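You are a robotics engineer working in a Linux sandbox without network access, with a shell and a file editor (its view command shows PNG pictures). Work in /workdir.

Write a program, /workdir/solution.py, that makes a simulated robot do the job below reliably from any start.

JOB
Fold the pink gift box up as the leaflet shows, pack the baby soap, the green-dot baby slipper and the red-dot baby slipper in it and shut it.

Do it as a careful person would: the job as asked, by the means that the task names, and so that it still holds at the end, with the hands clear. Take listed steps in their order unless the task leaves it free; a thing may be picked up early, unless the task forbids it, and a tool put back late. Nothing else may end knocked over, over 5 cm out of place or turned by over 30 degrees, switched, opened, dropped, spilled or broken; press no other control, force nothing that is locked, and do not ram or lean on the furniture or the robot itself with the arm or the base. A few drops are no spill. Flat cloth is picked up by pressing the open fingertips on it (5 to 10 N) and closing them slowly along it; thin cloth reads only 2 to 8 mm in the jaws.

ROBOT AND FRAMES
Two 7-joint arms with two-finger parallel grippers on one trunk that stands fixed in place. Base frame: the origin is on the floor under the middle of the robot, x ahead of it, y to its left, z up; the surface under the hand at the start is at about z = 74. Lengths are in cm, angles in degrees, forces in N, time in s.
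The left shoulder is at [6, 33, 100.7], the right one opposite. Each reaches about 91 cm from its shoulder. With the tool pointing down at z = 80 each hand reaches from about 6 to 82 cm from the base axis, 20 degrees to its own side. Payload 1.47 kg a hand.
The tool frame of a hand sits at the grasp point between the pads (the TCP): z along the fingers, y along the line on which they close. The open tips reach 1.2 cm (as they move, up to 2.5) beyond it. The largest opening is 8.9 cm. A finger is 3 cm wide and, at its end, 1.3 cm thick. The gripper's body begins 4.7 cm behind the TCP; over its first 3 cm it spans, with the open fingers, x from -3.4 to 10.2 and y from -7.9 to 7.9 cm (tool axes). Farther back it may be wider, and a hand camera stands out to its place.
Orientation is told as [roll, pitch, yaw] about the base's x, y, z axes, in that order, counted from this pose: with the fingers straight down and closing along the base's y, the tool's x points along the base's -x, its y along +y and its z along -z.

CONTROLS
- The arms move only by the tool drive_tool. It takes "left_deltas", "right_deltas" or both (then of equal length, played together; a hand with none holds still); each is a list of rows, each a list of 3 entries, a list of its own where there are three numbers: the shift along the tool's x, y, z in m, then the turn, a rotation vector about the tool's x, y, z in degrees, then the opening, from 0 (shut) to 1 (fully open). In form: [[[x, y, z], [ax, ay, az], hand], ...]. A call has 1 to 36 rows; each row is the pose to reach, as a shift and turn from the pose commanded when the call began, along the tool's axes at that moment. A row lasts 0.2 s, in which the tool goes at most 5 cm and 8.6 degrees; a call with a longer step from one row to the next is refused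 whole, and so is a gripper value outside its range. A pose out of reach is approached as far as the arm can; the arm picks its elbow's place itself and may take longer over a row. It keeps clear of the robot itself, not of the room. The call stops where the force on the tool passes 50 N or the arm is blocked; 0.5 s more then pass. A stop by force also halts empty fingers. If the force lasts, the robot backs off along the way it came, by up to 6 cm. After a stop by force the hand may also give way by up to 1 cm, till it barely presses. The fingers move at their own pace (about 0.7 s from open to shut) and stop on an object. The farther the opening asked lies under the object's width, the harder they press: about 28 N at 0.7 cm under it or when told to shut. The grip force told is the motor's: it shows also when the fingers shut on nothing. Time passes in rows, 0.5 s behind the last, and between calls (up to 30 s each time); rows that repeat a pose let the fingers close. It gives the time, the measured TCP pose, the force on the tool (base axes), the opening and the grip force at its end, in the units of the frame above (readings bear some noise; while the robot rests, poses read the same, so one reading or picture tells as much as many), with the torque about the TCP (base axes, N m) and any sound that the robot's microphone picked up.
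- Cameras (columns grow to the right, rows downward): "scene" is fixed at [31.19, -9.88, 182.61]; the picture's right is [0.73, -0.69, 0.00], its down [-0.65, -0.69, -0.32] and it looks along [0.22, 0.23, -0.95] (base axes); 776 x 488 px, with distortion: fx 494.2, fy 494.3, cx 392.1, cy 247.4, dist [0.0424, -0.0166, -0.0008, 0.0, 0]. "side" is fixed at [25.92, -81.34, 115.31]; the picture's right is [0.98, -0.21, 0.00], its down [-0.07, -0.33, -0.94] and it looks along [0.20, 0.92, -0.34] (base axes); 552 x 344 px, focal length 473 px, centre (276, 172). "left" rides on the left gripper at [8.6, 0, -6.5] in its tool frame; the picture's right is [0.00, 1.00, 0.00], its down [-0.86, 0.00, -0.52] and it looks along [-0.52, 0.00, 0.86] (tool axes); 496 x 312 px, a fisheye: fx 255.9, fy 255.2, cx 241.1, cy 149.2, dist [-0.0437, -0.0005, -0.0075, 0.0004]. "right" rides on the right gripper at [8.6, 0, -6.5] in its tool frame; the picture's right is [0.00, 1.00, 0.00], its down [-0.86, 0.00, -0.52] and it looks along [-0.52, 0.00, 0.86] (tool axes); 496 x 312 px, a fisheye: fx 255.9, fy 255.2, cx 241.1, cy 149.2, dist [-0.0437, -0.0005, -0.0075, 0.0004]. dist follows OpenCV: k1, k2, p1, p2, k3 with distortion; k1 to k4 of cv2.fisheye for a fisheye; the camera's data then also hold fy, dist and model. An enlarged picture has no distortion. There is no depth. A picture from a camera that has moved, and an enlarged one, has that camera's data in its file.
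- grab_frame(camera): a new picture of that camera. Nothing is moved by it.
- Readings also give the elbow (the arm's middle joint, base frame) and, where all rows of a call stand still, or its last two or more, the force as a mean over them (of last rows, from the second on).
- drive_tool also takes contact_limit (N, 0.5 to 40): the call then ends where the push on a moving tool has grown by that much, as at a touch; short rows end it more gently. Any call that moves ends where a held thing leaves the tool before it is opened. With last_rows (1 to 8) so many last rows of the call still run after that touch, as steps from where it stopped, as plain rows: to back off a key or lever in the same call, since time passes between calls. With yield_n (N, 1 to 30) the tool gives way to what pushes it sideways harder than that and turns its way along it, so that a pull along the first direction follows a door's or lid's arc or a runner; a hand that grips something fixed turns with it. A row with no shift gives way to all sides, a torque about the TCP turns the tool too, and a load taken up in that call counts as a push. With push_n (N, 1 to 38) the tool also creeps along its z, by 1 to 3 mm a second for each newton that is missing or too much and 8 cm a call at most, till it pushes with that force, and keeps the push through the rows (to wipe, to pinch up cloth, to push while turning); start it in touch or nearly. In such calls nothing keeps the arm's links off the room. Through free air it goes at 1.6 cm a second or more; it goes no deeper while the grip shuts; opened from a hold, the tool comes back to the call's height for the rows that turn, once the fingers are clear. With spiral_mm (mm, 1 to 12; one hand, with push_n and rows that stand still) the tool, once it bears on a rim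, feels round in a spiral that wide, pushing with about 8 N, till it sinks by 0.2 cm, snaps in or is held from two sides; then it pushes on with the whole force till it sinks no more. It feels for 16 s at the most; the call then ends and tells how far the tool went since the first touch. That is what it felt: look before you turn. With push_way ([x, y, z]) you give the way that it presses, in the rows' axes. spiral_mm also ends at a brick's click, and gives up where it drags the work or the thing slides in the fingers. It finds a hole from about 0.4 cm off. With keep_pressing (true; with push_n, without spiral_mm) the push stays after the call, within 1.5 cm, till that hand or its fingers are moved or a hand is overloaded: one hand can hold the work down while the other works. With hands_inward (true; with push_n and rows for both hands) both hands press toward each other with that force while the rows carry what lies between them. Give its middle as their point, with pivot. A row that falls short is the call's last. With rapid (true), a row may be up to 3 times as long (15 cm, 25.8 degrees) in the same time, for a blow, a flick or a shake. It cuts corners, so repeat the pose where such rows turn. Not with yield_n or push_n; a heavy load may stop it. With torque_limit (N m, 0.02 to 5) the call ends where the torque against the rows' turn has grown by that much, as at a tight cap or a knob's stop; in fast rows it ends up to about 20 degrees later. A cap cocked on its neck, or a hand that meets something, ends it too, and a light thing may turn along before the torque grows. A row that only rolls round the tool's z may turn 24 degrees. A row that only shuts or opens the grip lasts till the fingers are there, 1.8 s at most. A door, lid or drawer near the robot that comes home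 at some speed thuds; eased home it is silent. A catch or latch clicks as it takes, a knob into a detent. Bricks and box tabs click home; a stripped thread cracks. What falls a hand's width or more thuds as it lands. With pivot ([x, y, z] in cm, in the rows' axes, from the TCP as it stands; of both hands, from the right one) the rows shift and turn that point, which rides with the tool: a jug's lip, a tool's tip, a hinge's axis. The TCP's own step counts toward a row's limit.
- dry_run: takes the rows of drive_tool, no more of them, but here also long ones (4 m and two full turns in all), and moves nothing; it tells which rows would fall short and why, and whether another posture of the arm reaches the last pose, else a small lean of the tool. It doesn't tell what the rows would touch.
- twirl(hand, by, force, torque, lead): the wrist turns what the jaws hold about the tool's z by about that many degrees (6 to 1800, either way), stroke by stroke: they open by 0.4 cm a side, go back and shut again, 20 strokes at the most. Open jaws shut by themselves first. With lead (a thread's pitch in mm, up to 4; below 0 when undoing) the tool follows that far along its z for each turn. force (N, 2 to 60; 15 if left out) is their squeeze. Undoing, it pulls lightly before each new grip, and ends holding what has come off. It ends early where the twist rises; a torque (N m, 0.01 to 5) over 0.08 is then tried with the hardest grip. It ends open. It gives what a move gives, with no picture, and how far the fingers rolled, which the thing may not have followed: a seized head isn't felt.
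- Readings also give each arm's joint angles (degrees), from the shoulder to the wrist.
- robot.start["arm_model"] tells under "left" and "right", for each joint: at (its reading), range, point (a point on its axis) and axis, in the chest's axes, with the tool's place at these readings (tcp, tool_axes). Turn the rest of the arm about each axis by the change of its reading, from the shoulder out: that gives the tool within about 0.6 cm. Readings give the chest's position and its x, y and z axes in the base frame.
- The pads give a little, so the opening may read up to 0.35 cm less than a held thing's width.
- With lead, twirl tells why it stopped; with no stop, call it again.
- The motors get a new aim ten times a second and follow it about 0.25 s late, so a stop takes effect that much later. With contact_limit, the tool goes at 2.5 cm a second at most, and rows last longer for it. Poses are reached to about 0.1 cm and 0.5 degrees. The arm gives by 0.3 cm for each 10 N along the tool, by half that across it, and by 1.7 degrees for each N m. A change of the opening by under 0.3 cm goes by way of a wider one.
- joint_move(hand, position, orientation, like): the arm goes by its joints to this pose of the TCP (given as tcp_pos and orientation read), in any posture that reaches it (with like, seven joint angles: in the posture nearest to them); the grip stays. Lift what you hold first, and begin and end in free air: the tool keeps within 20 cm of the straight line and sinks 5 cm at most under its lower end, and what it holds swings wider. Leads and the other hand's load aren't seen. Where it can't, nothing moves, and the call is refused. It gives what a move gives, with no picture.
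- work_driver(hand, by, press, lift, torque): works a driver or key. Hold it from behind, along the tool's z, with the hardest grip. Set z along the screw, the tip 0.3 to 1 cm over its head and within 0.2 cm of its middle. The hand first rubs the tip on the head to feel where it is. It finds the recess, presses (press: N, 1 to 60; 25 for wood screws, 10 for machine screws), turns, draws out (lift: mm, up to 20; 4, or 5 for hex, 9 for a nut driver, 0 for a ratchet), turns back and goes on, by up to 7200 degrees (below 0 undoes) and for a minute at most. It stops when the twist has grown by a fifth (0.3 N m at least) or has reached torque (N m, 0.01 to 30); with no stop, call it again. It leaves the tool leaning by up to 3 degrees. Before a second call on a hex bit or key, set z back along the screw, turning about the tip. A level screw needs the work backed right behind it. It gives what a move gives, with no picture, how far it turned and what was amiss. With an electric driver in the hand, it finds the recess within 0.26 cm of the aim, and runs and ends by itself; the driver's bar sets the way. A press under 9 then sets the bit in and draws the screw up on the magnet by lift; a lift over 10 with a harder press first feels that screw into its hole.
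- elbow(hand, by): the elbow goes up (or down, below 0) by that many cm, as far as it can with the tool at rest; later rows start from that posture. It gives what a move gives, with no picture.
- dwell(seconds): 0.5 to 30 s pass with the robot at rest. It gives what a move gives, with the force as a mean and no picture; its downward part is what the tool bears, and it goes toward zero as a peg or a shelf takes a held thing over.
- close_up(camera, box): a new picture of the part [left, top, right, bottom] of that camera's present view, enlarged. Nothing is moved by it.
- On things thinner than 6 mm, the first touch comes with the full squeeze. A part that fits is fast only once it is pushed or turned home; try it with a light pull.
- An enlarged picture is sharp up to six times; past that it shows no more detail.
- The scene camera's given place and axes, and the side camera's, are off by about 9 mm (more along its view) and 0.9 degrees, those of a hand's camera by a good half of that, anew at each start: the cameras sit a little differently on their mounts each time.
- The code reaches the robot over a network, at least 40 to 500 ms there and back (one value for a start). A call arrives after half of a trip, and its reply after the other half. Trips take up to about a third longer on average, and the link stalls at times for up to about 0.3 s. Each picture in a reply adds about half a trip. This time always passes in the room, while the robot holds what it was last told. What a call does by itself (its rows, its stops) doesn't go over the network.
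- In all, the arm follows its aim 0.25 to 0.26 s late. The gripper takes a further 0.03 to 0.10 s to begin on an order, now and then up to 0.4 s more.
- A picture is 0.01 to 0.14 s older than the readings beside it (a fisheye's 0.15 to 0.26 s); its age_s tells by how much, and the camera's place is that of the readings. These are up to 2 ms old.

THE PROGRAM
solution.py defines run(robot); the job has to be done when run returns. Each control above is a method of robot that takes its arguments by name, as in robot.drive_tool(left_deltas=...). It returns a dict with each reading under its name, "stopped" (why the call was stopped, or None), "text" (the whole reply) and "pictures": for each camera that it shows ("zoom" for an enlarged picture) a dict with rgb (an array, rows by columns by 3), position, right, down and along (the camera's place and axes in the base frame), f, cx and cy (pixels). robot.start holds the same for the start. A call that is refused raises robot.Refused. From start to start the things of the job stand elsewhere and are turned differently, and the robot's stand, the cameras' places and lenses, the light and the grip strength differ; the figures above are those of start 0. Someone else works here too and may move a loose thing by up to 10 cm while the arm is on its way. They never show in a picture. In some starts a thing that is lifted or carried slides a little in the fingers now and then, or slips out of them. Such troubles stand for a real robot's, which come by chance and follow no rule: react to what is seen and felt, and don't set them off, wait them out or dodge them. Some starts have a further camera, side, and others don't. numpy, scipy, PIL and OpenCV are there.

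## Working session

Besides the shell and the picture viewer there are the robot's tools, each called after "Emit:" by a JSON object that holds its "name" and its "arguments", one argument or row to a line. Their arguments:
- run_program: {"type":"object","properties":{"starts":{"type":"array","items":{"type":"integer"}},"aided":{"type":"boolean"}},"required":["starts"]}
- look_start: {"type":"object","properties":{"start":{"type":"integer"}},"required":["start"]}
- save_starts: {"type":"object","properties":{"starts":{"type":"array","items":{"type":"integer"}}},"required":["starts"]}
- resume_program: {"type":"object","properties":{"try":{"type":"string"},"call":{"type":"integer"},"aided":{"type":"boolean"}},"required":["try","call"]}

Start 0 reads:
time: 0.0
left_tcp_pos: [44.71, 29.22, 101.34]
left_orientation: [0.0, 0.0, 0.0]
left_contact_force: [0.0, 0.3, 0.4]
left_ft_torque: [-0.01, -0.01, 0.0]
left_width: 8.88
left_gripper_force: 0.1
left_joint angles: [49.0, -22.1, -37.5, 126.3, -13.9, 72.0, -162.1]
left_elbow: [3.67, 40.66, 128.96]
right_tcp_pos: [38.62, -6.53, 106.32]
right_orientation: [0.0, 0.0, 0.0]
right_contact_force: [0.2, 0.0, -1.3]
right_ft_torque: [0.02, 0.01, 0.02]
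right_width: 8.86
right_gripper_force: 0.1
right_joint angles: [36.6, -11.6, 2.2, 113.4, 0.4, 78.1, -141.3]
right_elbow: [5.15, -33.24, 130.47]
chest position: [0.01, -0.0, 100.69]
chest axes: [[1.0, 0.0004, 0.0], [-0.0004, 1.0, 0.0], [0.0, 0.0, 1.0]]
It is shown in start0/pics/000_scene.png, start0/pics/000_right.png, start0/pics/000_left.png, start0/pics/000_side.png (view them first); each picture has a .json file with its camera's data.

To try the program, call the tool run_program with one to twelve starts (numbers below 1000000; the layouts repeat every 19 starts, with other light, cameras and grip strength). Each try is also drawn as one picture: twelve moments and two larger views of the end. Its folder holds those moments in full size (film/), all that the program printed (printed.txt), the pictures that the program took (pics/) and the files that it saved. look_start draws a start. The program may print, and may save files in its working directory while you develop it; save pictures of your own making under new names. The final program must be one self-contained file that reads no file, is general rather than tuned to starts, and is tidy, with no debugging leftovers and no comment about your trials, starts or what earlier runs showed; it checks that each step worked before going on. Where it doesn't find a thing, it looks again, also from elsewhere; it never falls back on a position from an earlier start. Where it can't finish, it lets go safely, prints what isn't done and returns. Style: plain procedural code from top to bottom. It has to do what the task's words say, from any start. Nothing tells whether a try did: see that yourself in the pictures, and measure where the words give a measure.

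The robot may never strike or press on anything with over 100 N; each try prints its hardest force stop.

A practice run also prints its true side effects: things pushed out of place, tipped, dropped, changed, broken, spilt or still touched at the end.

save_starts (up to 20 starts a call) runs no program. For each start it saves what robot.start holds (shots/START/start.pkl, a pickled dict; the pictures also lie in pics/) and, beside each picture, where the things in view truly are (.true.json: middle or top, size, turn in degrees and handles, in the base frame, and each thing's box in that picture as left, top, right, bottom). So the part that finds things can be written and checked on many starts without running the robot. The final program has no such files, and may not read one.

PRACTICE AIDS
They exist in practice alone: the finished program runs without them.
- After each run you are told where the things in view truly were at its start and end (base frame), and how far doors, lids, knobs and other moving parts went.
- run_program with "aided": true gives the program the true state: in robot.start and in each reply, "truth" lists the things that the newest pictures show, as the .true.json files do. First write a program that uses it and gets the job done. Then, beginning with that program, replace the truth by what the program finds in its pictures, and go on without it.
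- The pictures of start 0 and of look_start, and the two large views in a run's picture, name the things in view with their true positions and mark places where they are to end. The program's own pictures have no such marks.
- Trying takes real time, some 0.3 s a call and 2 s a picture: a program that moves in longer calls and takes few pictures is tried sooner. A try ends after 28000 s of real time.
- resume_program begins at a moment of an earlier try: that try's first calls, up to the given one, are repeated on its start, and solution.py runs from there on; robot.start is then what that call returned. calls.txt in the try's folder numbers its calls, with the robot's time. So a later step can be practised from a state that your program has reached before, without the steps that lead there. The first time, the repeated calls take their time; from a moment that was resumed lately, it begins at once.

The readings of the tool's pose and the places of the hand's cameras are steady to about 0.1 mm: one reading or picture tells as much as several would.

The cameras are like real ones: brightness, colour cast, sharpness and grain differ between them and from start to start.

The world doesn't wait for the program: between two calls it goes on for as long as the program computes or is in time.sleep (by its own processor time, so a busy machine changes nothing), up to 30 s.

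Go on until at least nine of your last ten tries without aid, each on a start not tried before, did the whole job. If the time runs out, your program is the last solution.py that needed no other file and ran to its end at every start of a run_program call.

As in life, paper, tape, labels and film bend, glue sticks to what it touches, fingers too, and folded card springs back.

```bash
cd /workdir; ls -laR . | head -50; nproc; free -g; python3 -V; pip list 2>/dev/null | head -50
```

```text
.:
total 16
drwxr-xr-x  4 agent agent 4096 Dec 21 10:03 .
drwxr-xr-x 22 root  root  4096 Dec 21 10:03 ..
drwxr-xr-x  2 agent agent 4096 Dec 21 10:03 pics
drwxr-xr-x  3 agent agent 4096 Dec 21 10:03 start0

./pics:
total 8
drwxr-xr-x 2 agent agent 4096 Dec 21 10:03 .
drwxr-xr-x 4 agent agent 4096 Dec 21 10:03 ..

./start0:
total 12
drwxr-xr-x 3 agent agent 4096 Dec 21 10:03 .
drwxr-xr-x 4 agent agent 4096 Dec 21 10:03 ..
drwxr-xr-x 2 agent agent 4096 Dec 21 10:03 pics

./start0/pics:
total 1152
drwxr-xr-x 2 agent agent   4096 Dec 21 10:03 .
drwxr-xr-x 3 agent agent   4096 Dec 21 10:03 ..
-rw-r--r-- 1 agent agent    273 Jan  1  1970 000_left.json
-rw-r--r-- 1 agent agent 206610 Jan  1  1970 000_left.png
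-rw-r--r-- 1 agent agent    271 Jan  1  1970 000_right.json
-rw-r--r-- 1 agent agent 210765 Jan  1  1970 000_right.png
-rw-r--r-- 1 agent agent    271 Jan  1  1970 000_scene.json
-rw-r--r-- 1 agent agent 466298 Jan  1  1970 000_scene.png
-rw-r--r-- 1 agent agent    197 Jan  1  1970 000_side.json
-rw-r--r-- 1 agent agent 266191 Jan  1  1970 000_side.png
2
               total        used        free      shared  buff/cache   available
Mem:               3           0           3           0           0           3
Swap:              0           0           0
Python 3.13.15
```

View /workdir/start0/pics/000_scene.png

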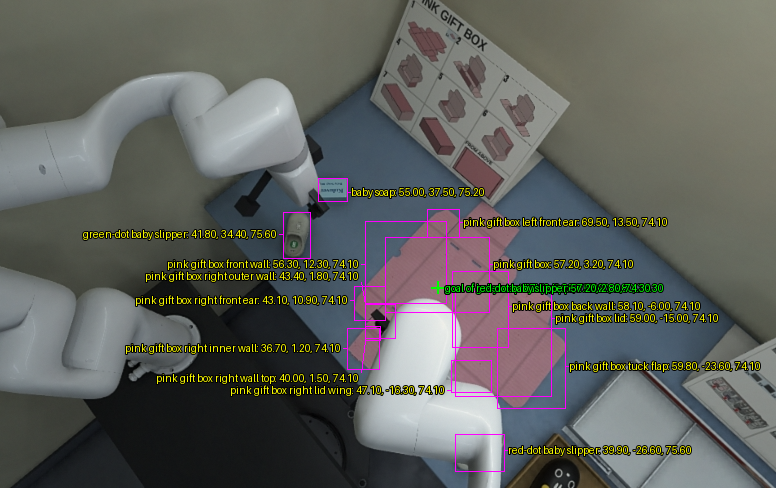

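View /workdir/start0/pics/000_right.png

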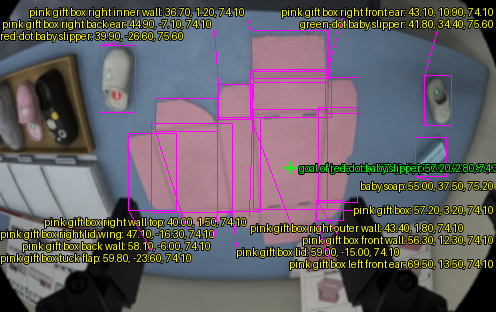

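View /workdir/start0/pics/000_left.png

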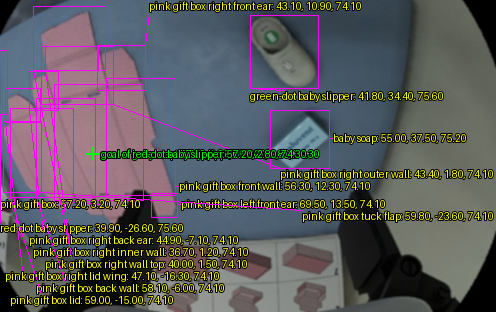

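View /workdir/start0/pics/000_side.png

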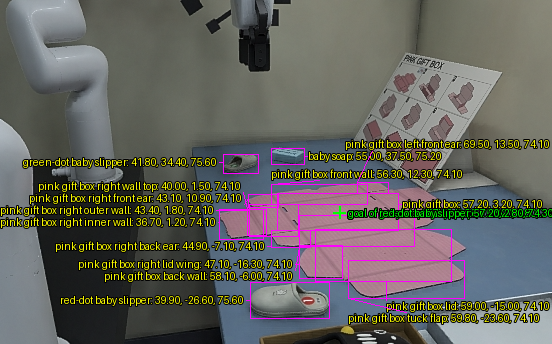

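Emit:
{"name": "save_starts", "arguments": {
  "starts": [0,1,2,3,4,5,6,7,8,9,10,11,12,13,14,15,16,17,18]
}}

```text
shots/0: start.pkl, pics/000_scene.true.json, pics/000_right.true.json, pics/000_left.true.json, pics/000_side.true.json
shots/1: start.pkl, pics/000_scene.true.json, pics/000_right.true.json, pics/000_left.true.json, pics/000_side.true.json
shots/2: start.pkl, pics/000_scene.true.json, pics/000_right.true.json, pics/000_left.true.json, pics/000_side.true.json
shots/3: start.pkl, pics/000_scene.true.json, pics/000_right.true.json, pics/000_left.true.json, pics/000_side.true.json
shots/4: start.pkl, pics/000_scene.true.json, pics/000_right.true.json, pics/000_left.true.json, pics/000_side.true.json
shots/5: start.pkl, pics/000_scene.true.json, pics/000_right.true.json, pics/000_left.true.json, pics/000_side.true.json
shots/6: start.pkl, pics/000_scene.true.json, pics/000_right.true.json, pics/000_left.true.json, pics/000_side.true.json
shots/7: start.pkl, pics/000_scene.true.json, pics/000_right.true.json, pics/000_left.true.json, pics/000_side.true.json
shots/8: start.pkl, pics/000_scene.true.json, pics/000_right.true.json, pics/000_left.true.json, pics/000_side.true.json
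shots/9: start.pkl, pics/000_scene.true.json, pics/000_right.true.json, pics/000_left.true.json, pics/000_side.true.json
shots/10: start.pkl, pics/000_scene.true.json, pics/000_right.true.json, pics/000_left.true.json, pics/000_side.true.json
shots/11: start.pkl, pics/000_scene.true.json, pics/000_right.true.json, pics/000_left.true.json, pics/000_side.true.json
shots/12: start.pkl, pics/000_scene.true.json, pics/000_right.true.json, pics/000_left.true.json, pics/000_side.true.json
shots/13: start.pkl, pics/000_scene.true.json, pics/000_right.true.json, pics/000_left.true.json, pics/000_side.true.json
shots/14: start.pkl, pics/000_scene.true.json, pics/000_right.true.json, pics/000_left.true.json, pics/000_side.true.json
shots/15: start.pkl, pics/000_scene.true.json, pics/000_right.true.json, pics/000_left.true.json, pics/000_side.true.json
shots/16: start.pkl, pics/000_scene.true.json, pics/000_right.true.json, pics/000_left.true.json, pics/000_side.true.json
shots/17: start.pkl, pics/000_scene.true.json, pics/000_right.true.json, pics/000_left.true.json, pics/000_side.true.json
shots/18: start.pkl, pics/000_scene.true.json, pics/000_right.true.json, pics/000_left.true.json, pics/000_side.true.json
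```

```bash
cd /workdir; cat start0/pics/*.json; ls -R shots | head -40; python3 -c "import numpy, scipy, cv2, PIL; print(numpy.__version__, scipy.__version__, cv2.__version__, PIL.__version__)"; python3 -c "import mujoco" ; python3 -c "import matplotlib"
```

```text
{"position": [36.12, 29.05, 107.79], "right": [-0.0004, 1.0, -0.0003], "down": [0.8563, 0.0005, 0.5166], "along": [0.5166, -0.0001, -0.8563], "f": 255.9, "cx": 241.1, "cy": 149.2, "fy": 255.2, "dist": [-0.0437, -0.0005, -0.0075, 0.0004], "model": "fisheye", "age_s": 0.225}{"position": [29.88, -6.5, 112.79], "right": [-0.0008, 1.0, -0.0006], "down": [0.8561, 0.001, 0.5168], "along": [0.5168, -0.0001, -0.8561], "f": 255.9, "cx": 241.1, "cy": 149.2, "fy": 255.2, "dist": [-0.0437, -0.0005, -0.0075, 0.0004], "model": "fisheye", "age_s": 0.183}{"position": [31.19, -9.88, 182.61], "right": [0.7286, -0.685, 0.0], "down": [-0.6489, -0.6901, -0.3204], "along": [0.2195, 0.2335, -0.9473], "f": 494.2, "cx": 392.1, "cy": 247.4, "fy": 494.3, "dist": [0.0424, -0.0166, -0.0008, 0.0, 0], "model": "radial", "age_s": 0.033}{"position": [25.92, -81.34, 115.31], "right": [0.9782, -0.2074, 0.0], "down": [-0.0705, -0.3323, -0.9406], "along": [0.1951, 0.9201, -0.3397], "f": 472.6, "cx": 276.0, "cy": 172.0, "age_s": 0.018}shots:
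0
1
10
11
12
13
14
15
16
17
18
2
3
4
5
6
7
8
9

shots/0:
pics
start.pkl

shots/0/pics:
000_left.json
000_left.png
000_left.true.json
000_right.json
000_right.png
000_right.true.json
000_scene.json
000_scene.png
000_scene.true.json
000_side.json
000_side.png
000_side.true.json

shots/1:
2.3.5 1.16.1 4.12.0 12.3.0Traceback (most recent call last):
  File "<string>", line 1, in <module>
    import matplotlib
ModuleNotFoundError: No module named 'matplotlib'
```

```bash
cd /workdir; cat shots/0/pics/000_scene.true.json; echo; python3 -c "
import pickle
s=pickle.load(open('shots/0/start.pkl','rb'))
for k,v in s.items():
    if k=='pictures':
        for c,p in v.items(): print(c,{a:(b if a!='rgb' else b.shape) for a,b in p.items()})
    else: print(k,repr(v))
"
```

```text
{"time_s": 0.0, "things": [{"name": "pink gift box", "centre": [57.2, 3.2, 74.1], "size": [21.6, 12.3, 0.3], "yaw": -174.0, "tilt": 0, "foot_top_z": [74.0, 74.3], "box": [385, 237, 489, 312]}, {"name": "baby soap", "centre": [55.0, 37.5, 75.2], "size": [7.8, 5.0, 2.4], "yaw": 138.0, "tilt": 0, "foot_top_z": [74.0, 76.4], "box": [318, 178, 347, 201]}, {"name": "pink gift box inside", "top": [57.2, 2.8, 74.3], "size": [17.2, 9.6], "yaw": -174.0}, {"name": "green-dot baby slipper", "centre": [41.8, 34.4, 75.6], "size": [5.2, 11.3, 3.2], "yaw": 129.0, "tilt": 0, "foot_top_z": [74.0, 77.2], "box": [283, 212, 310, 258]}, {"name": "red-dot baby slipper", "centre": [39.9, -26.6, 75.6], "size": [5.2, 11.3, 3.2], "yaw": -101.0, "tilt": 0, "foot_top_z": [74.0, 77.2], "box": [455, 434, 504, 471]}, {"name": "pink gift box right back ear", "centre": [44.9, -7.1, 74.1], "handles": [[42.7, -7.0, 74.1]], "moves": "turns", "axis": [-0.1, 1.0, 0.0], "pivot": [47.7, -7.1, 74.1], "now": 0.0, "shut_open": [90.0, 0.0]}, {"name":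 "pink gift box right front ear", "centre": [43.1, 10.9, 74.1], "handles": [[41.0, 10.3, 74.1]], "moves": "turns", "axis": [-0.1, 1.0, 0.0], "pivot": [45.8, 11.4, 74.1], "now": -0.0, "shut_open": [90.0, 0.0], "box": [354, 286, 385, 320]}, {"name": "pink gift box right inner wall", "centre": [36.7, 1.2, 74.1], "handles": [[34.5, 0.9, 74.1]], "moves": "turns", "axis": [-0.1, 1.0, 0.0], "pivot": [39.7, 1.5, 74.1], "now": 0.0, "shut_open": [90.0, 0.0], "box": [347, 328, 379, 369]}, {"name": "pink gift box right wall top", "centre": [40.0, 1.5, 74.1], "moves": "turns", "axis": [-0.1, 1.0, 0.0], "pivot": [40.4, 1.5, 74.1], "now": 0.0, "shut_open": [90.0, 0.0], "box": [365, 326, 380, 340]}, {"name": "pink gift box right outer wall", "centre": [43.4, 1.8, 74.1], "moves": "turns", "axis": [-0.1, 1.0, 0.0], "pivot": [46.4, 2.1, 74.1], "now": 0.0, "shut_open": [90.0, 0.0], "box": [365, 304, 395, 338]}, {"name": "pink gift box front wall", "centre": [56.3, 12.3, 74.1], "moves": "turns", "axis": [1.0, 0.1, 0.0], "pivot": [56.6, 9.3, 74.1], "now": 0.0, "shut_open": [90.0, 0.0], "box": [365, 221, 446, 303]}, {"name": "pink gift box right lid wing", "centre": [47.1, -16.3, 74.1], "handles": [[45.1, -17.8, 74.1]], "moves": "turns", "axis": [-0.1, 1.0, 0.0], "pivot": [49.3, -15.8, 74.1], "now": 0.0, "shut_open": [90.0, 0.0], "box": [451, 360, 491, 392]}, {"name": "pink gift box back wall", "centre": [58.1, -6.0, 74.1], "moves": "turns", "axis": [-1.0, -0.1, 0.0], "pivot": [57.8, -2.9, 74.1], "now": -0.0, "shut_open": [90.0, 0.0], "box": [452, 271, 508, 347]}, {"name": "pink gift box lid", "centre": [59.0, -15.0, 74.1], "moves": "turns", "axis": [-1.0, -0.1, 0.0], "pivot": [58.4, -9.0, 74.1], "now": -0.0, "shut_open": [90.0, 0.0], "box": [455, 291, 551, 396]}, {"name": "pink gift box left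 front ear", "centre": [69.5, 13.5, 74.1], "handles": [[71.7, 13.3, 74.1]], "moves": "turns", "axis": [0.1, -1.0, 0.0], "pivot": [66.7, 13.4, 74.1], "now": -0.0, "shut_open": [90.0, 0.0], "box": [427, 209, 459, 237]}, {"name": "pink gift box tuck flap", "centre": [59.8, -23.6, 74.1], "handles": [[60.0, -25.5, 74.1]], "moves": "turns", "axis": [-1.0, -0.1, 0.0], "pivot": [59.6, -20.9, 74.1], "now": -0.0, "shut_open": [90.0, 0.0], "box": [497, 328, 565, 408]}]}
stopped None
text 'time: 0.0\nleft_tcp_pos: [44.71, 29.22, 101.34]\nleft_orientation: [0.0, 0.0, 0.0]\nleft_contact_force: [0.0, 0.3, 0.4]\nleft_ft_torque: [-0.01, -0.01, 0.0]\nleft_width: 8.88\nleft_gripper_force: 0.1\nleft_joint angles: [49.0, -22.1, -37.5, 126.3, -13.9, 72.0, -162.1]\nleft_elbow: [3.67, 40.66, 128.96]\nright_tcp_pos: [38.62, -6.53, 106.32]\nright_orientation: [0.0, 0.0, 0.0]\nright_contact_force: [0.2, 0.0, -1.3]\nright_ft_torque: [0.02, 0.01, 0.02]\nright_width: 8.86\nright_gripper_force: 0.1\nright_joint angles: [36.6, -11.6, 2.2, 113.4, 0.4, 78.1, -141.3]\nright_elbow: [5.15, -33.24, 130.47]\nchest position: [0.01, -0.0, 100.69]\nchest axes: [[1.0, 0.0004, 0.0], [-0.0004, 1.0, 0.0], [0.0, 0.0, 1.0]]'
time 0.0
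left_tcp_pos [44.71, 29.22, 101.34]
left_orientation [0.0, 0.0, 0.0]
left_contact_force [0.0, 0.3, 0.4]
left_ft_torque [-0.01, -0.01, 0.0]
left_width 8.88
left_gripper_force 0.1
left_joint angles [49.0, -22.1, -37.5, 126.3, -13.9, 72.0, -162.1]
left_elbow [3.67, 40.66, 128.96]
right_tcp_pos [38.62, -6.53, 106.32]
right_orientation [0.0, 0.0, 0.0]
right_contact_force [0.2, 0.0, -1.3]
right_ft_torque [0.02, 0.01, 0.02]
right_width 8.86
right_gripper_force 0.1
right_joint angles [36.6, -11.6, 2.2, 113.4, 0.4, 78.1, -141.3]
right_elbow [5.15, -33.24, 130.47]
chest position [0.01, -0.0, 100.69]
chest axes [[1.0, 0.0004, 0.0], [-0.0004, 1.0, 0.0], [0.0, 0.0, 1.0]]
scene {'position': array([ 31.19,  -9.88, 182.61]), 'right': array([ 0.7286, -0.685 ,  0.    ]), 'down': array([-0.6489, -0.6901, -0.3204]), 'along': array([ 0.2195,  0.2335, -0.9473]), 'f': 494.2, 'cx': 392.1, 'cy': 247.4, 'fy': 494.3, 'dist': array([ 0.0424, -0.0166, -0.0008,  0.    ,  0.    ]), 'model': 'radial', 'age_s': 0.033, 'rgb': (488, 776, 3)}
right {'position': array([ 29.88,  -6.5 , 112.79]), 'right': array([-8.e-04,  1.e+00, -6.e-04]), 'down': array([0.8561, 0.001 , 0.5168]), 'along': array([ 5.168e-01, -1.000e-04, -8.561e-01]), 'f': 255.9, 'cx': 241.1, 'cy': 149.2, 'fy': 255.2, 'dist': array([-0.0437, -0.0005, -0.0075,  0.0004]), 'model': 'fisheye', 'age_s': 0.183, 'rgb': (312, 496, 3)}
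left {'position': array([ 36.12,  29.05, 107.79]), 'right': array([-4.e-04,  1.e+00, -3.e-04]), 'down': array([8.563e-01, 5.000e-04, 5.166e-01]), 'along': array([ 5.166e-01, -1.000e-04, -8.563e-01]), 'f': 255.9, 'cx': 241.1, 'cy': 149.2, 'fy': 255.2, 'dist': array([-0.0437, -0.0005, -0.0075,  0.0004]), 'model': 'fisheye', 'age_s': 0.225, 'rgb': (312, 496, 3)}
side {'position': array([ 25.92, -81.34, 115.31]), 'right': array([ 0.9782, -0.2074,  0.    ]), 'down': array([-0.0705, -0.3323, -0.9406]), 'along': array([ 0.1951,  0.9201, -0.3397]), 'f': 472.6, 'cx': 276.0, 'cy': 172.0, 'age_s': 0.018, 'rgb': (344, 552, 3)}
arm_model {'left': {'at': [48.96, -22.07, -37.48, 126.3, -13.9, 72.04, -162.06], 'range': [[-175.0, 175.0], [-116.0, 118.0], [-175.0, 175.0], [-3.0, 181.0], [-175.0, 175.0], [-95.0, 178.0], [-175.0, 175.0]], 'point': [[6.0, 33.0, 0.0], [6.0, 33.0, 0.0], [-1.23, 41.3, 27.15], [3.72, 40.49, 28.72], [37.5, 31.52, 25.31], [37.5, 31.52, 25.31], [44.73, 29.18, 15.61]], 'axis': [[0.0, 0.0, -1.0], [0.7542, 0.6566, 0.0], [0.2467, -0.2833, -0.9268], [0.2282, 0.9464, -0.2286], [-0.9051, 0.2928, 0.3084], [0.3077, 0.9515, -0.0001], [0.0001, 0.0, 1.0]], 'slides': [False, False, False, False, False, False, False], 'tcp': [44.73, 29.18, 0.63], 'tool_axes': [[-1.0, -0.0003, 0.0001], [-0.0003, 1.0, 0.0], [-0.0001, 0.0, -1.0]]}, 'right': {'at': [36.62, -11.56, 2.19, 113.41, 0.43, 78.14, -141.34], 'range': [[-175.0, 175.0], [-116.0, 118.0], [-175.0, 175.0], [-3.0, 181.0], [-175.0, 175.0], [-95.0, 178.0], [-175.0, 175.0]], 'point': [[6.0, -33.0, 0.0], [6.0, -33.0, 0.0], [1.29, -36.5, 28.71], [5.29, -33.27, 29.76], [32.67, -11.28, 30.3], [32.67, -11.28, 30.3], [38.6, -6.54, 20.6]], 'axis': [[0.0, 0.0, 1.0], [-0.5965, 0.8026, 0.0], [-0.1608, -0.1195, 0.9797], [-0.6262, 0.7796, -0.0077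], [0.764, 0.6116, -0.2056], [-0.625, 0.7806, -0.0003], [0.0002, -0.0002, -1.0]], 'slides': [False, False, False, False, False, False, False], 'tcp': [38.6, -6.54, 5.62], 'tool_axes': [[-1.0, -0.0004, -0.0002], [-0.0004, 1.0, -0.0002], [0.0002, -0.0002, -1.0]]}}
```

```bash
cd /workdir; python3 -c "
from PIL import Image
W,H=388,244
im=Image.new('RGB',(W*5,H*4))
for i in range(19):
    im.paste(Image.open(f'shots/{i}/pics/000_scene.png').resize((W,H)),((i%5)*W,(i//5)*H))
im.save('m_scene.png')
im=Image.new('RGB',(W*5,H*4))
for i in range(19):
    im.paste(Image.open(f'shots/{i}/pics/000_right.png').resize((W,H)),((i%5)*W,(i//5)*H))
im.save('m_right.png')
"
```

```text
(no output)
```

View /workdir/m_scene.png

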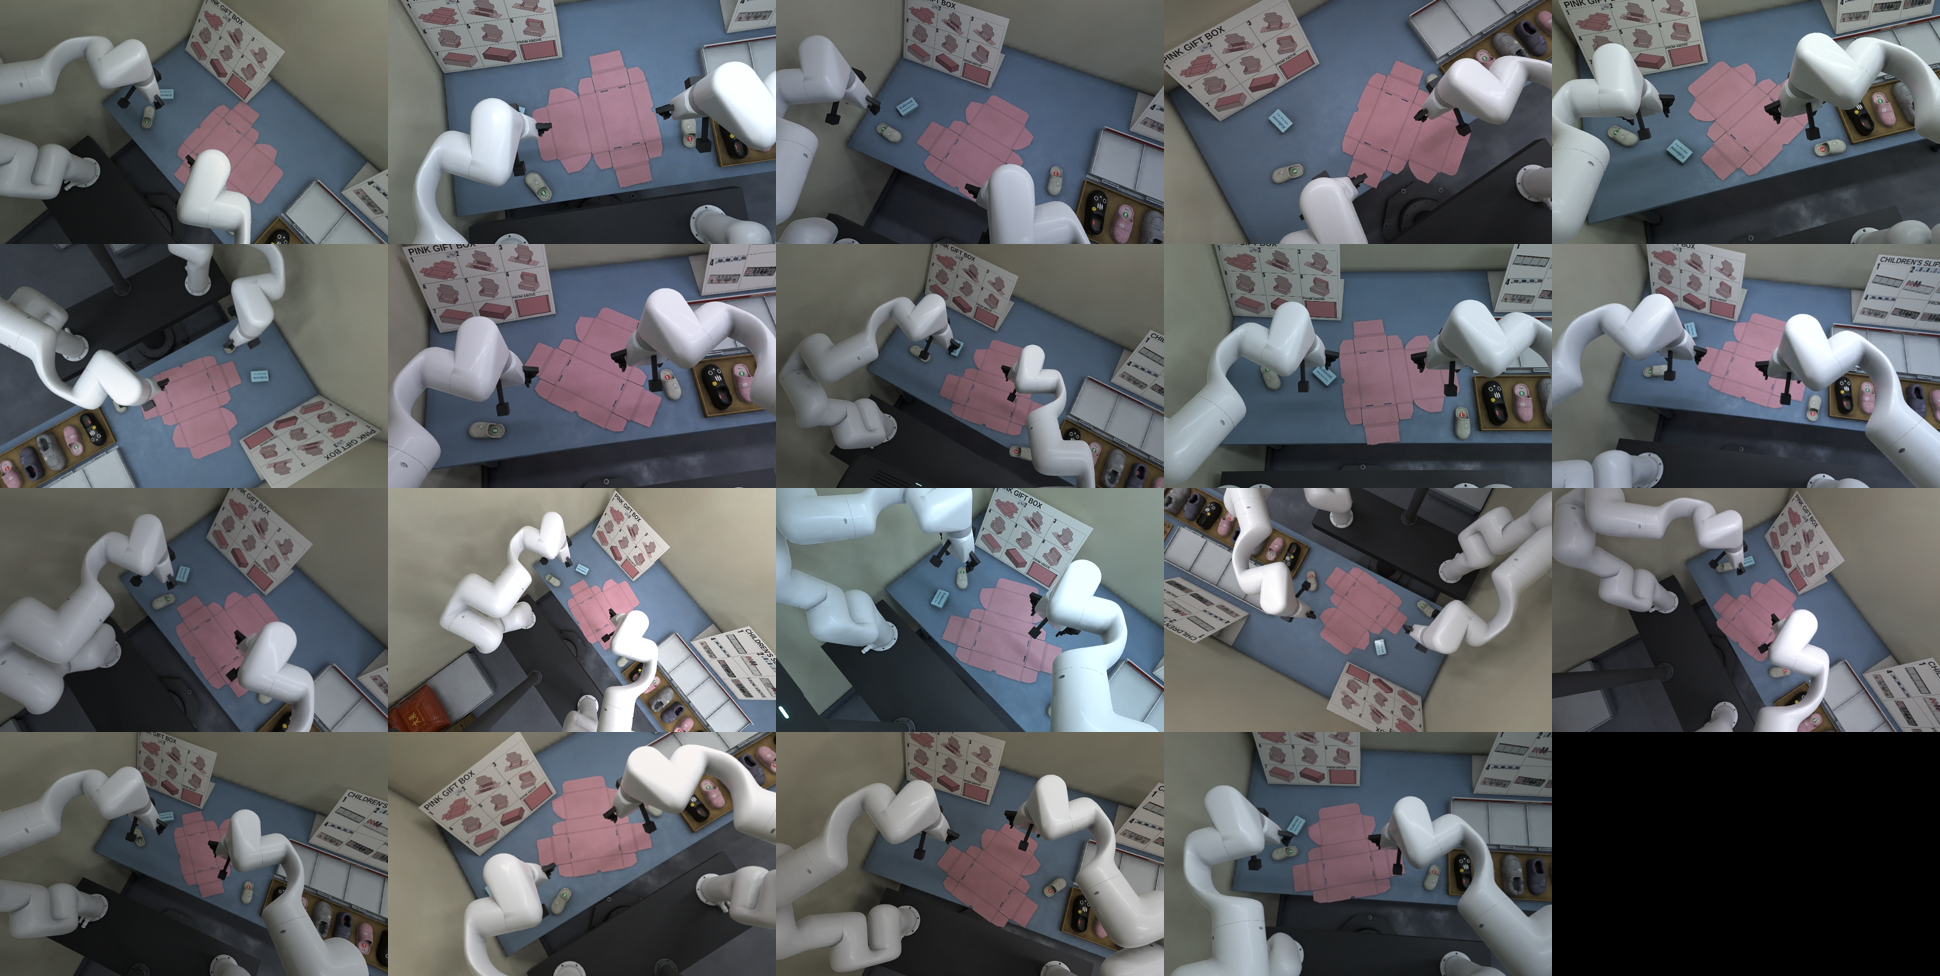

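View /workdir/m_right.png

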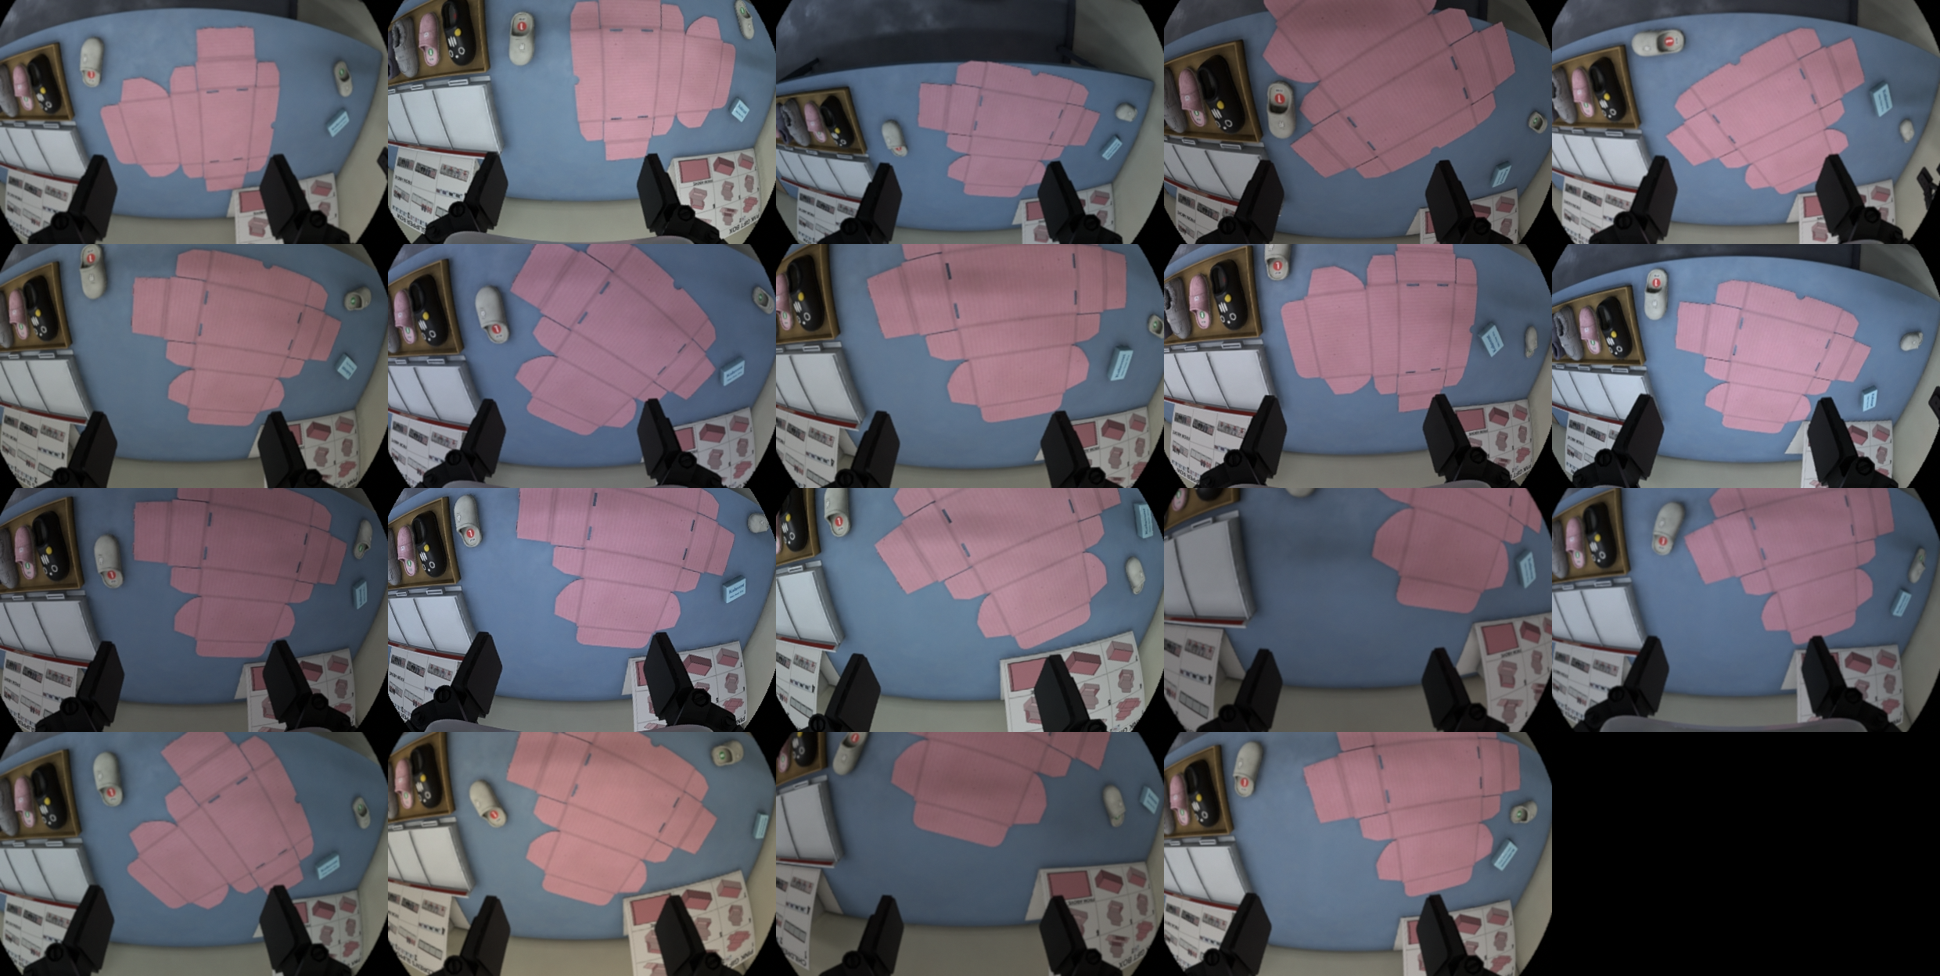

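```bash
cd /workdir; python3 -c "
import json,glob,pickle
for i in range(19):
    T={}
    for f in glob.glob(f'shots/{i}/pics/*.true.json'):
        for t in json.load(open(f))['things']: T[t['name']]=t
    s=pickle.load(open(f'shots/{i}/start.pkl','rb'))
    print(i, s['left_tcp_pos'], s['right_tcp_pos'], s['chest position'], list(s['pictures']))
    for n,t in T.items():
        if 'moves' not in t and 'inside' not in n: print('    ',n,t['centre'],t['size'],t['yaw'])
"
```

```text
0 [44.71, 29.22, 101.34] [38.62, -6.53, 106.32] [0.01, -0.0, 100.69] ['scene', 'right', 'left', 'side']
     pink gift box [57.2, 3.2, 74.1] [21.6, 12.3, 0.3] -174.0
     baby soap [55.0, 37.5, 75.2] [7.8, 5.0, 2.4] 138.0
     green-dot baby slipper [41.8, 34.4, 75.6] [5.2, 11.3, 3.2] 129.0
     red-dot baby slipper [39.9, -26.6, 75.6] [5.2, 11.3, 3.2] -101.0
1 [41.66, 20.16, 101.91] [41.05, -21.33, 106.07] [-0.02, -0.0, 100.7] ['scene', 'right', 'left', 'side']
     pink gift box [45.7, -9.4, 74.1] [21.6, 12.3, 0.3] 5.0
     baby soap [52.4, 27.1, 75.2] [7.8, 5.0, 2.4] 67.0
     green-dot baby slipper [26.1, 21.5, 75.6] [5.2, 11.3, 3.2] 121.0
     red-dot baby slipper [37.4, -32.0, 75.6] [5.2, 11.3, 3.2] 85.0
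2 [50.73, 42.27, 101.4] [38.54, -6.89, 106.78] [-0.0, 0.01, 100.69] ['scene', 'right', 'left', 'side']
     pink gift box [53.6, 5.8, 74.1] [21.6, 12.3, 0.3] -99.0
     baby soap [64.2, 40.0, 75.2] [7.8, 5.0, 2.4] -30.0
     green-dot baby slipper [51.3, 41.8, 75.6] [5.2, 11.3, 3.2] -12.0
     red-dot baby slipper [59.0, -25.1, 75.6] [5.2, 11.3, 3.2] -81.0
3 [39.25, 24.51, 106.75] [44.75, -11.78, 97.34] [-0.01, -0.0, 100.7] ['scene', 'right', 'left', 'side']
     pink gift box [51.9, -2.0, 74.1] [21.6, 12.3, 0.3] 124.0
     baby soap [72.6, 30.2, 75.2] [7.8, 5.0, 2.4] 13.0
     green-dot baby slipper [55.2, 37.7, 75.6] [5.2, 11.3, 3.2] 163.0
     red-dot baby slipper [52.5, -24.6, 75.6] [5.2, 11.3, 3.2] 83.0
4 [55.45, 22.07, 97.69] [43.39, -16.11, 104.17] [0.0, -0.01, 100.69] ['scene', 'right', 'left', 'side']
     pink gift box [54.5, -11.0, 74.1] [21.6, 12.3, 0.3] -59.0
     baby soap [50.9, 18.3, 75.2] [7.8, 5.0, 2.4] 37.0
     green-dot baby slipper [61.6, 36.7, 75.6] [5.2, 11.3, 3.2] -42.0
     red-dot baby slipper [39.6, -32.1, 75.6] [5.2, 11.3, 3.2] -1.0
5 [43.95, 30.3, 98.52] [45.48, -8.41, 104.2] [-0.0, 0.01, 100.7] ['scene', 'right', 'left', 'side']
     pink gift box [49.3, 4.4, 74.1] [21.6, 12.3, 0.3] -98.0
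     baby soap [59.6, 35.3, 75.2] [7.8, 5.0, 2.4] -116.0
     green-dot baby slipper [40.1, 33.1, 75.6] [5.2, 11.3, 3.2] -158.0
     red-dot baby slipper [38.0, -26.4, 75.6] [5.2, 11.3, 3.2] 93.0
6 [45.31, 28.25, 98.22] [45.78, -6.71, 99.87] [-0.01, 0.01, 100.69] ['scene', 'right', 'left', 'side']
     pink gift box [51.0, 5.0, 74.1] [21.6, 12.3, 0.3] -124.0
     baby soap [59.6, 33.8, 75.2] [7.8, 5.0, 2.4] 117.0
     green-dot baby slipper [39.3, 40.3, 75.6] [5.2, 11.3, 3.2] 168.0
     red-dot baby slipper [46.6, -21.4, 75.6] [5.2, 11.3, 3.2] -81.0
7 [40.84, 21.76, 107.72] [45.04, -10.62, 98.45] [0.0, 0.0, 100.7] ['scene', 'right', 'left', 'side']
     pink gift box [40.3, -2.9, 74.1] [21.6, 12.3, 0.3] -80.0
     baby soap [54.3, 24.0, 75.2] [7.8, 5.0, 2.4] -176.0
     green-dot baby slipper [43.7, 37.6, 75.6] [5.2, 11.3, 3.2] 172.0
     red-dot baby slipper [26.2, -25.0, 75.6] [5.2, 11.3, 3.2] 19.0
8 [43.78, 15.01, 100.53] [41.47, -20.56, 104.61] [0.0, 0.01, 100.71] ['scene', 'right', 'left', 'side']
     pink gift box [48.5, -4.7, 74.1] [21.6, 12.3, 0.3] -174.0
     baby soap [49.2, 13.7, 75.2] [7.8, 5.0, 2.4] -133.0
     green-dot baby slipper [49.1, 33.4, 75.6] [5.2, 11.3, 3.2] -64.0
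     red-dot baby slipper [31.7, -34.3, 75.6] [5.2, 11.3, 3.2] -93.0
9 [41.51, 20.48, 102.26] [37.47, -11.38, 106.58] [-0.01, 0.0, 100.7] ['scene', 'right', 'left', 'side']
     pink gift box [49.2, -2.0, 74.1] [21.6, 12.3, 0.3] -102.0
     baby soap [65.6, 28.2, 75.2] [7.8, 5.0, 2.4] 22.0
     green-dot baby slipper [44.9, 38.7, 75.6] [5.2, 11.3, 3.2] 13.0
     red-dot baby slipper [36.9, -28.9, 75.6] [5.2, 11.3, 3.2] 81.0
10 [41.69, 33.37, 101.49] [45.7, -7.3, 103.25] [-0.01, -0.01, 100.71] ['scene', 'right', 'left', 'side']
     pink gift box [45.3, 6.1, 74.1] [21.6, 12.3, 0.3] -95.0
     baby soap [54.7, 40.9, 75.2] [7.8, 5.0, 2.4] -145.0
     green-dot baby slipper [39.3, 36.2, 75.6] [5.2, 11.3, 3.2] -107.0
     red-dot baby slipper [48.8, -22.9, 75.6] [5.2, 11.3, 3.2] -85.0
11 [45.4, 39.87, 101.51] [46.1, -4.01, 103.61] [0.02, -0.0, 100.72] ['scene', 'right', 'left', 'side']
     pink gift box [43.2, 9.0, 74.1] [21.6, 12.3, 0.3] -98.0
     baby soap [54.8, 37.0, 75.2] [7.8, 5.0, 2.4] 115.0
     green-dot baby slipper [35.1, 43.3, 75.6] [5.2, 11.3, 3.2] 17.0
     red-dot baby slipper [40.5, -25.1, 75.6] [5.2, 11.3, 3.2] -81.0
12 [40.38, 22.58, 103.25] [44.79, -11.65, 100.96] [0.0, 0.01, 100.68] ['scene', 'right', 'left', 'side']
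     pink gift box [37.9, -3.3, 74.1] [21.6, 12.3, 0.3] -63.0
     baby soap [33.5, 28.5, 75.2] [7.8, 5.0, 2.4] -159.0
     green-dot baby slipper [47.7, 29.6, 75.6] [5.2, 11.3, 3.2] -46.0
     red-dot baby slipper [35.4, -33.5, 75.6] [5.2, 11.3, 3.2] -86.0
13 [46.58, 26.12, 100.03] [59.15, -21.56, 98.6] [0.0, -0.01, 100.68] ['scene', 'right', 'left', 'side']
     pink gift box [40.6, -0.2, 74.1] [21.6, 12.3, 0.3] -99.0
     baby soap [59.0, 17.7, 75.2] [7.8, 5.0, 2.4] 39.0
     green-dot baby slipper [30.0, 30.4, 75.6] [5.2, 11.3, 3.2] 163.0
     red-dot baby slipper [44.6, -30.7, 75.6] [5.2, 11.3, 3.2] 127.0
14 [44.35, 22.28, 99.44] [43.51, -15.87, 104.66] [-0.0, 0.01, 100.71] ['scene', 'right', 'left', 'side']
     pink gift box [39.4, -2.3, 74.1] [21.6, 12.3, 0.3] -71.0
     baby soap [56.5, 31.5, 75.2] [7.8, 5.0, 2.4] 170.0
     green-dot baby slipper [44.3, 35.3, 75.6] [5.2, 11.3, 3.2] 72.0
     red-dot baby slipper [39.9, -29.5, 75.6] [5.2, 11.3, 3.2] -112.0
15 [43.12, 16.85, 104.62] [43.4, -16.04, 104.73] [-0.0, -0.01, 100.7] ['scene', 'right', 'left', 'side']
     pink gift box [52.7, -2.0, 74.1] [21.6, 12.3, 0.3] -142.0
     baby soap [62.8, 23.4, 75.2] [7.8, 5.0, 2.4] 124.0
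     green-dot baby slipper [46.1, 31.7, 75.6] [5.2, 11.3, 3.2] 139.0
     red-dot baby slipper [42.0, -31.0, 75.6] [5.2, 11.3, 3.2] -82.0
16 [40.09, 23.13, 105.25] [44.62, -12.28, 105.39] [-0.0, -0.0, 100.72] ['scene', 'right', 'left', 'side']
     pink gift box [46.3, -2.4, 74.1] [21.6, 12.3, 0.3] -111.0
     baby soap [49.5, 42.2, 75.2] [7.8, 5.0, 2.4] 5.0
     green-dot baby slipper [32.9, 21.3, 75.6] [5.2, 11.3, 3.2] -153.0
     red-dot baby slipper [47.5, -30.9, 75.6] [5.2, 11.3, 3.2] -62.0
17 [37.52, 27.07, 106.44] [51.06, -0.63, 103.07] [-0.02, 0.01, 100.7] ['scene', 'right', 'left', 'side']
     pink gift box [32.0, 5.4, 74.1] [21.6, 12.3, 0.3] -106.0
     baby soap [46.8, 47.9, 75.2] [7.8, 5.0, 2.4] 76.0
     green-dot baby slipper [51.1, 33.3, 75.6] [5.2, 11.3, 3.2] -53.0
     red-dot baby slipper [40.9, -23.2, 75.6] [5.2, 11.3, 3.2] 56.0
18 [44.35, 33.92, 106.57] [46.08, -4.36, 103.11] [0.0, -0.01, 100.71] ['scene', 'right', 'left', 'side']
     pink gift box [41.9, 11.7, 74.1] [21.6, 12.3, 0.3] -77.0
     baby soap [59.7, 35.9, 75.2] [7.8, 5.0, 2.4] -25.0
     green-dot baby slipper [47.3, 39.6, 75.6] [5.2, 11.3, 3.2] -163.0
     red-dot baby slipper [40.7, -23.5, 75.6] [5.2, 11.3, 3.2] -109.0
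```

```bash
cd /workdir; cat > solution.py <<'EOF'
import numpy as np
from PIL import Image
def run(robot):
    r = robot.close_up(camera="scene", box=[10,0,350,160])
    print(r["text"])
    print({k:(v if k!='rgb' else v.shape) for k,v in r["pictures"]["zoom"].items()})
    for b in ([90,0,360,150],):
        r = robot.close_up(camera="scene", box=b)
    r = robot.close_up(camera="side", box=[150,20,450,200])
EOF
python3 -c "import mujoco; print(mujoco.__version__)"; python3 -m pip list 2>/dev/null | head -40
```

```text
3.10.0
```

View /workdir/shots/3/pics/000_scene.png

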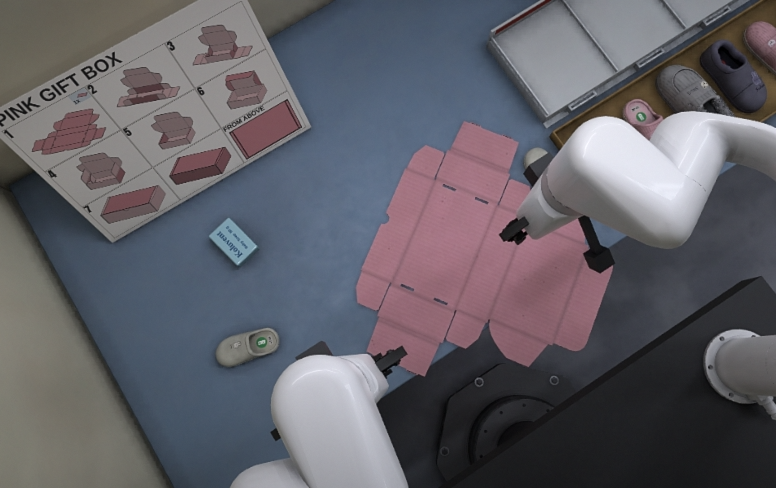

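View /workdir/shots/6/pics/000_scene.png

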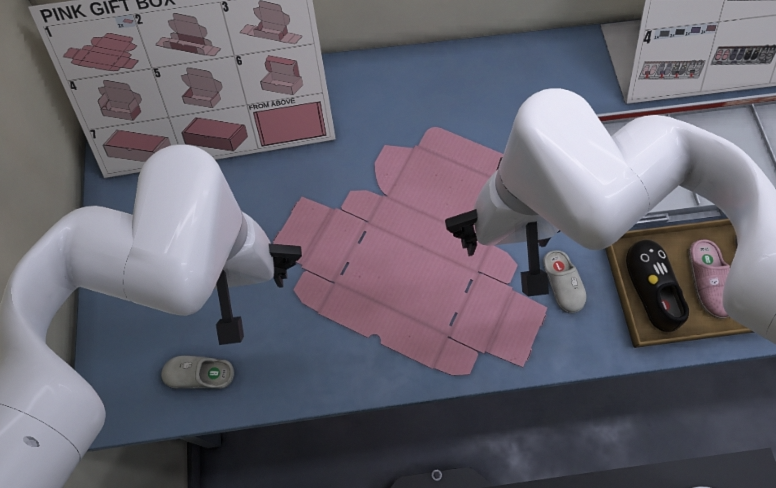

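```bash
cd /workdir; cat > solution.py <<'EOF'
import numpy as np
from PIL import Image
def run(robot):
    r = robot.close_up(camera="scene", box=[0,0,320,245])
    print(r["text"])
    print({k:(v if k!='rgb' else v.shape) for k,v in r["pictures"]["zoom"].items()})
    for b in ([0,50,180,165],[100,10,280,125],[60,120,240,245],[150,60,320,190],[340,110,630,390]):
        r = robot.close_up(camera="scene", box=b)
        print({k:(v if k!='rgb' else v.shape) for k,v in r["pictures"]["zoom"].items()})
    r = robot.close_up(camera="right", box=[0,0,496,312])
    print({k:(v if k!='rgb' else v.shape) for k,v in r["pictures"]["zoom"].items()})
    r = robot.close_up(camera="right", box=[150,80,350,230])
    print({k:(v if k!='rgb' else v.shape) for k,v in r["pictures"]["zoom"].items()})
    print([a for a in dir(robot) if not a.startswith('_')])
EOF
```

```text
(no output)
```

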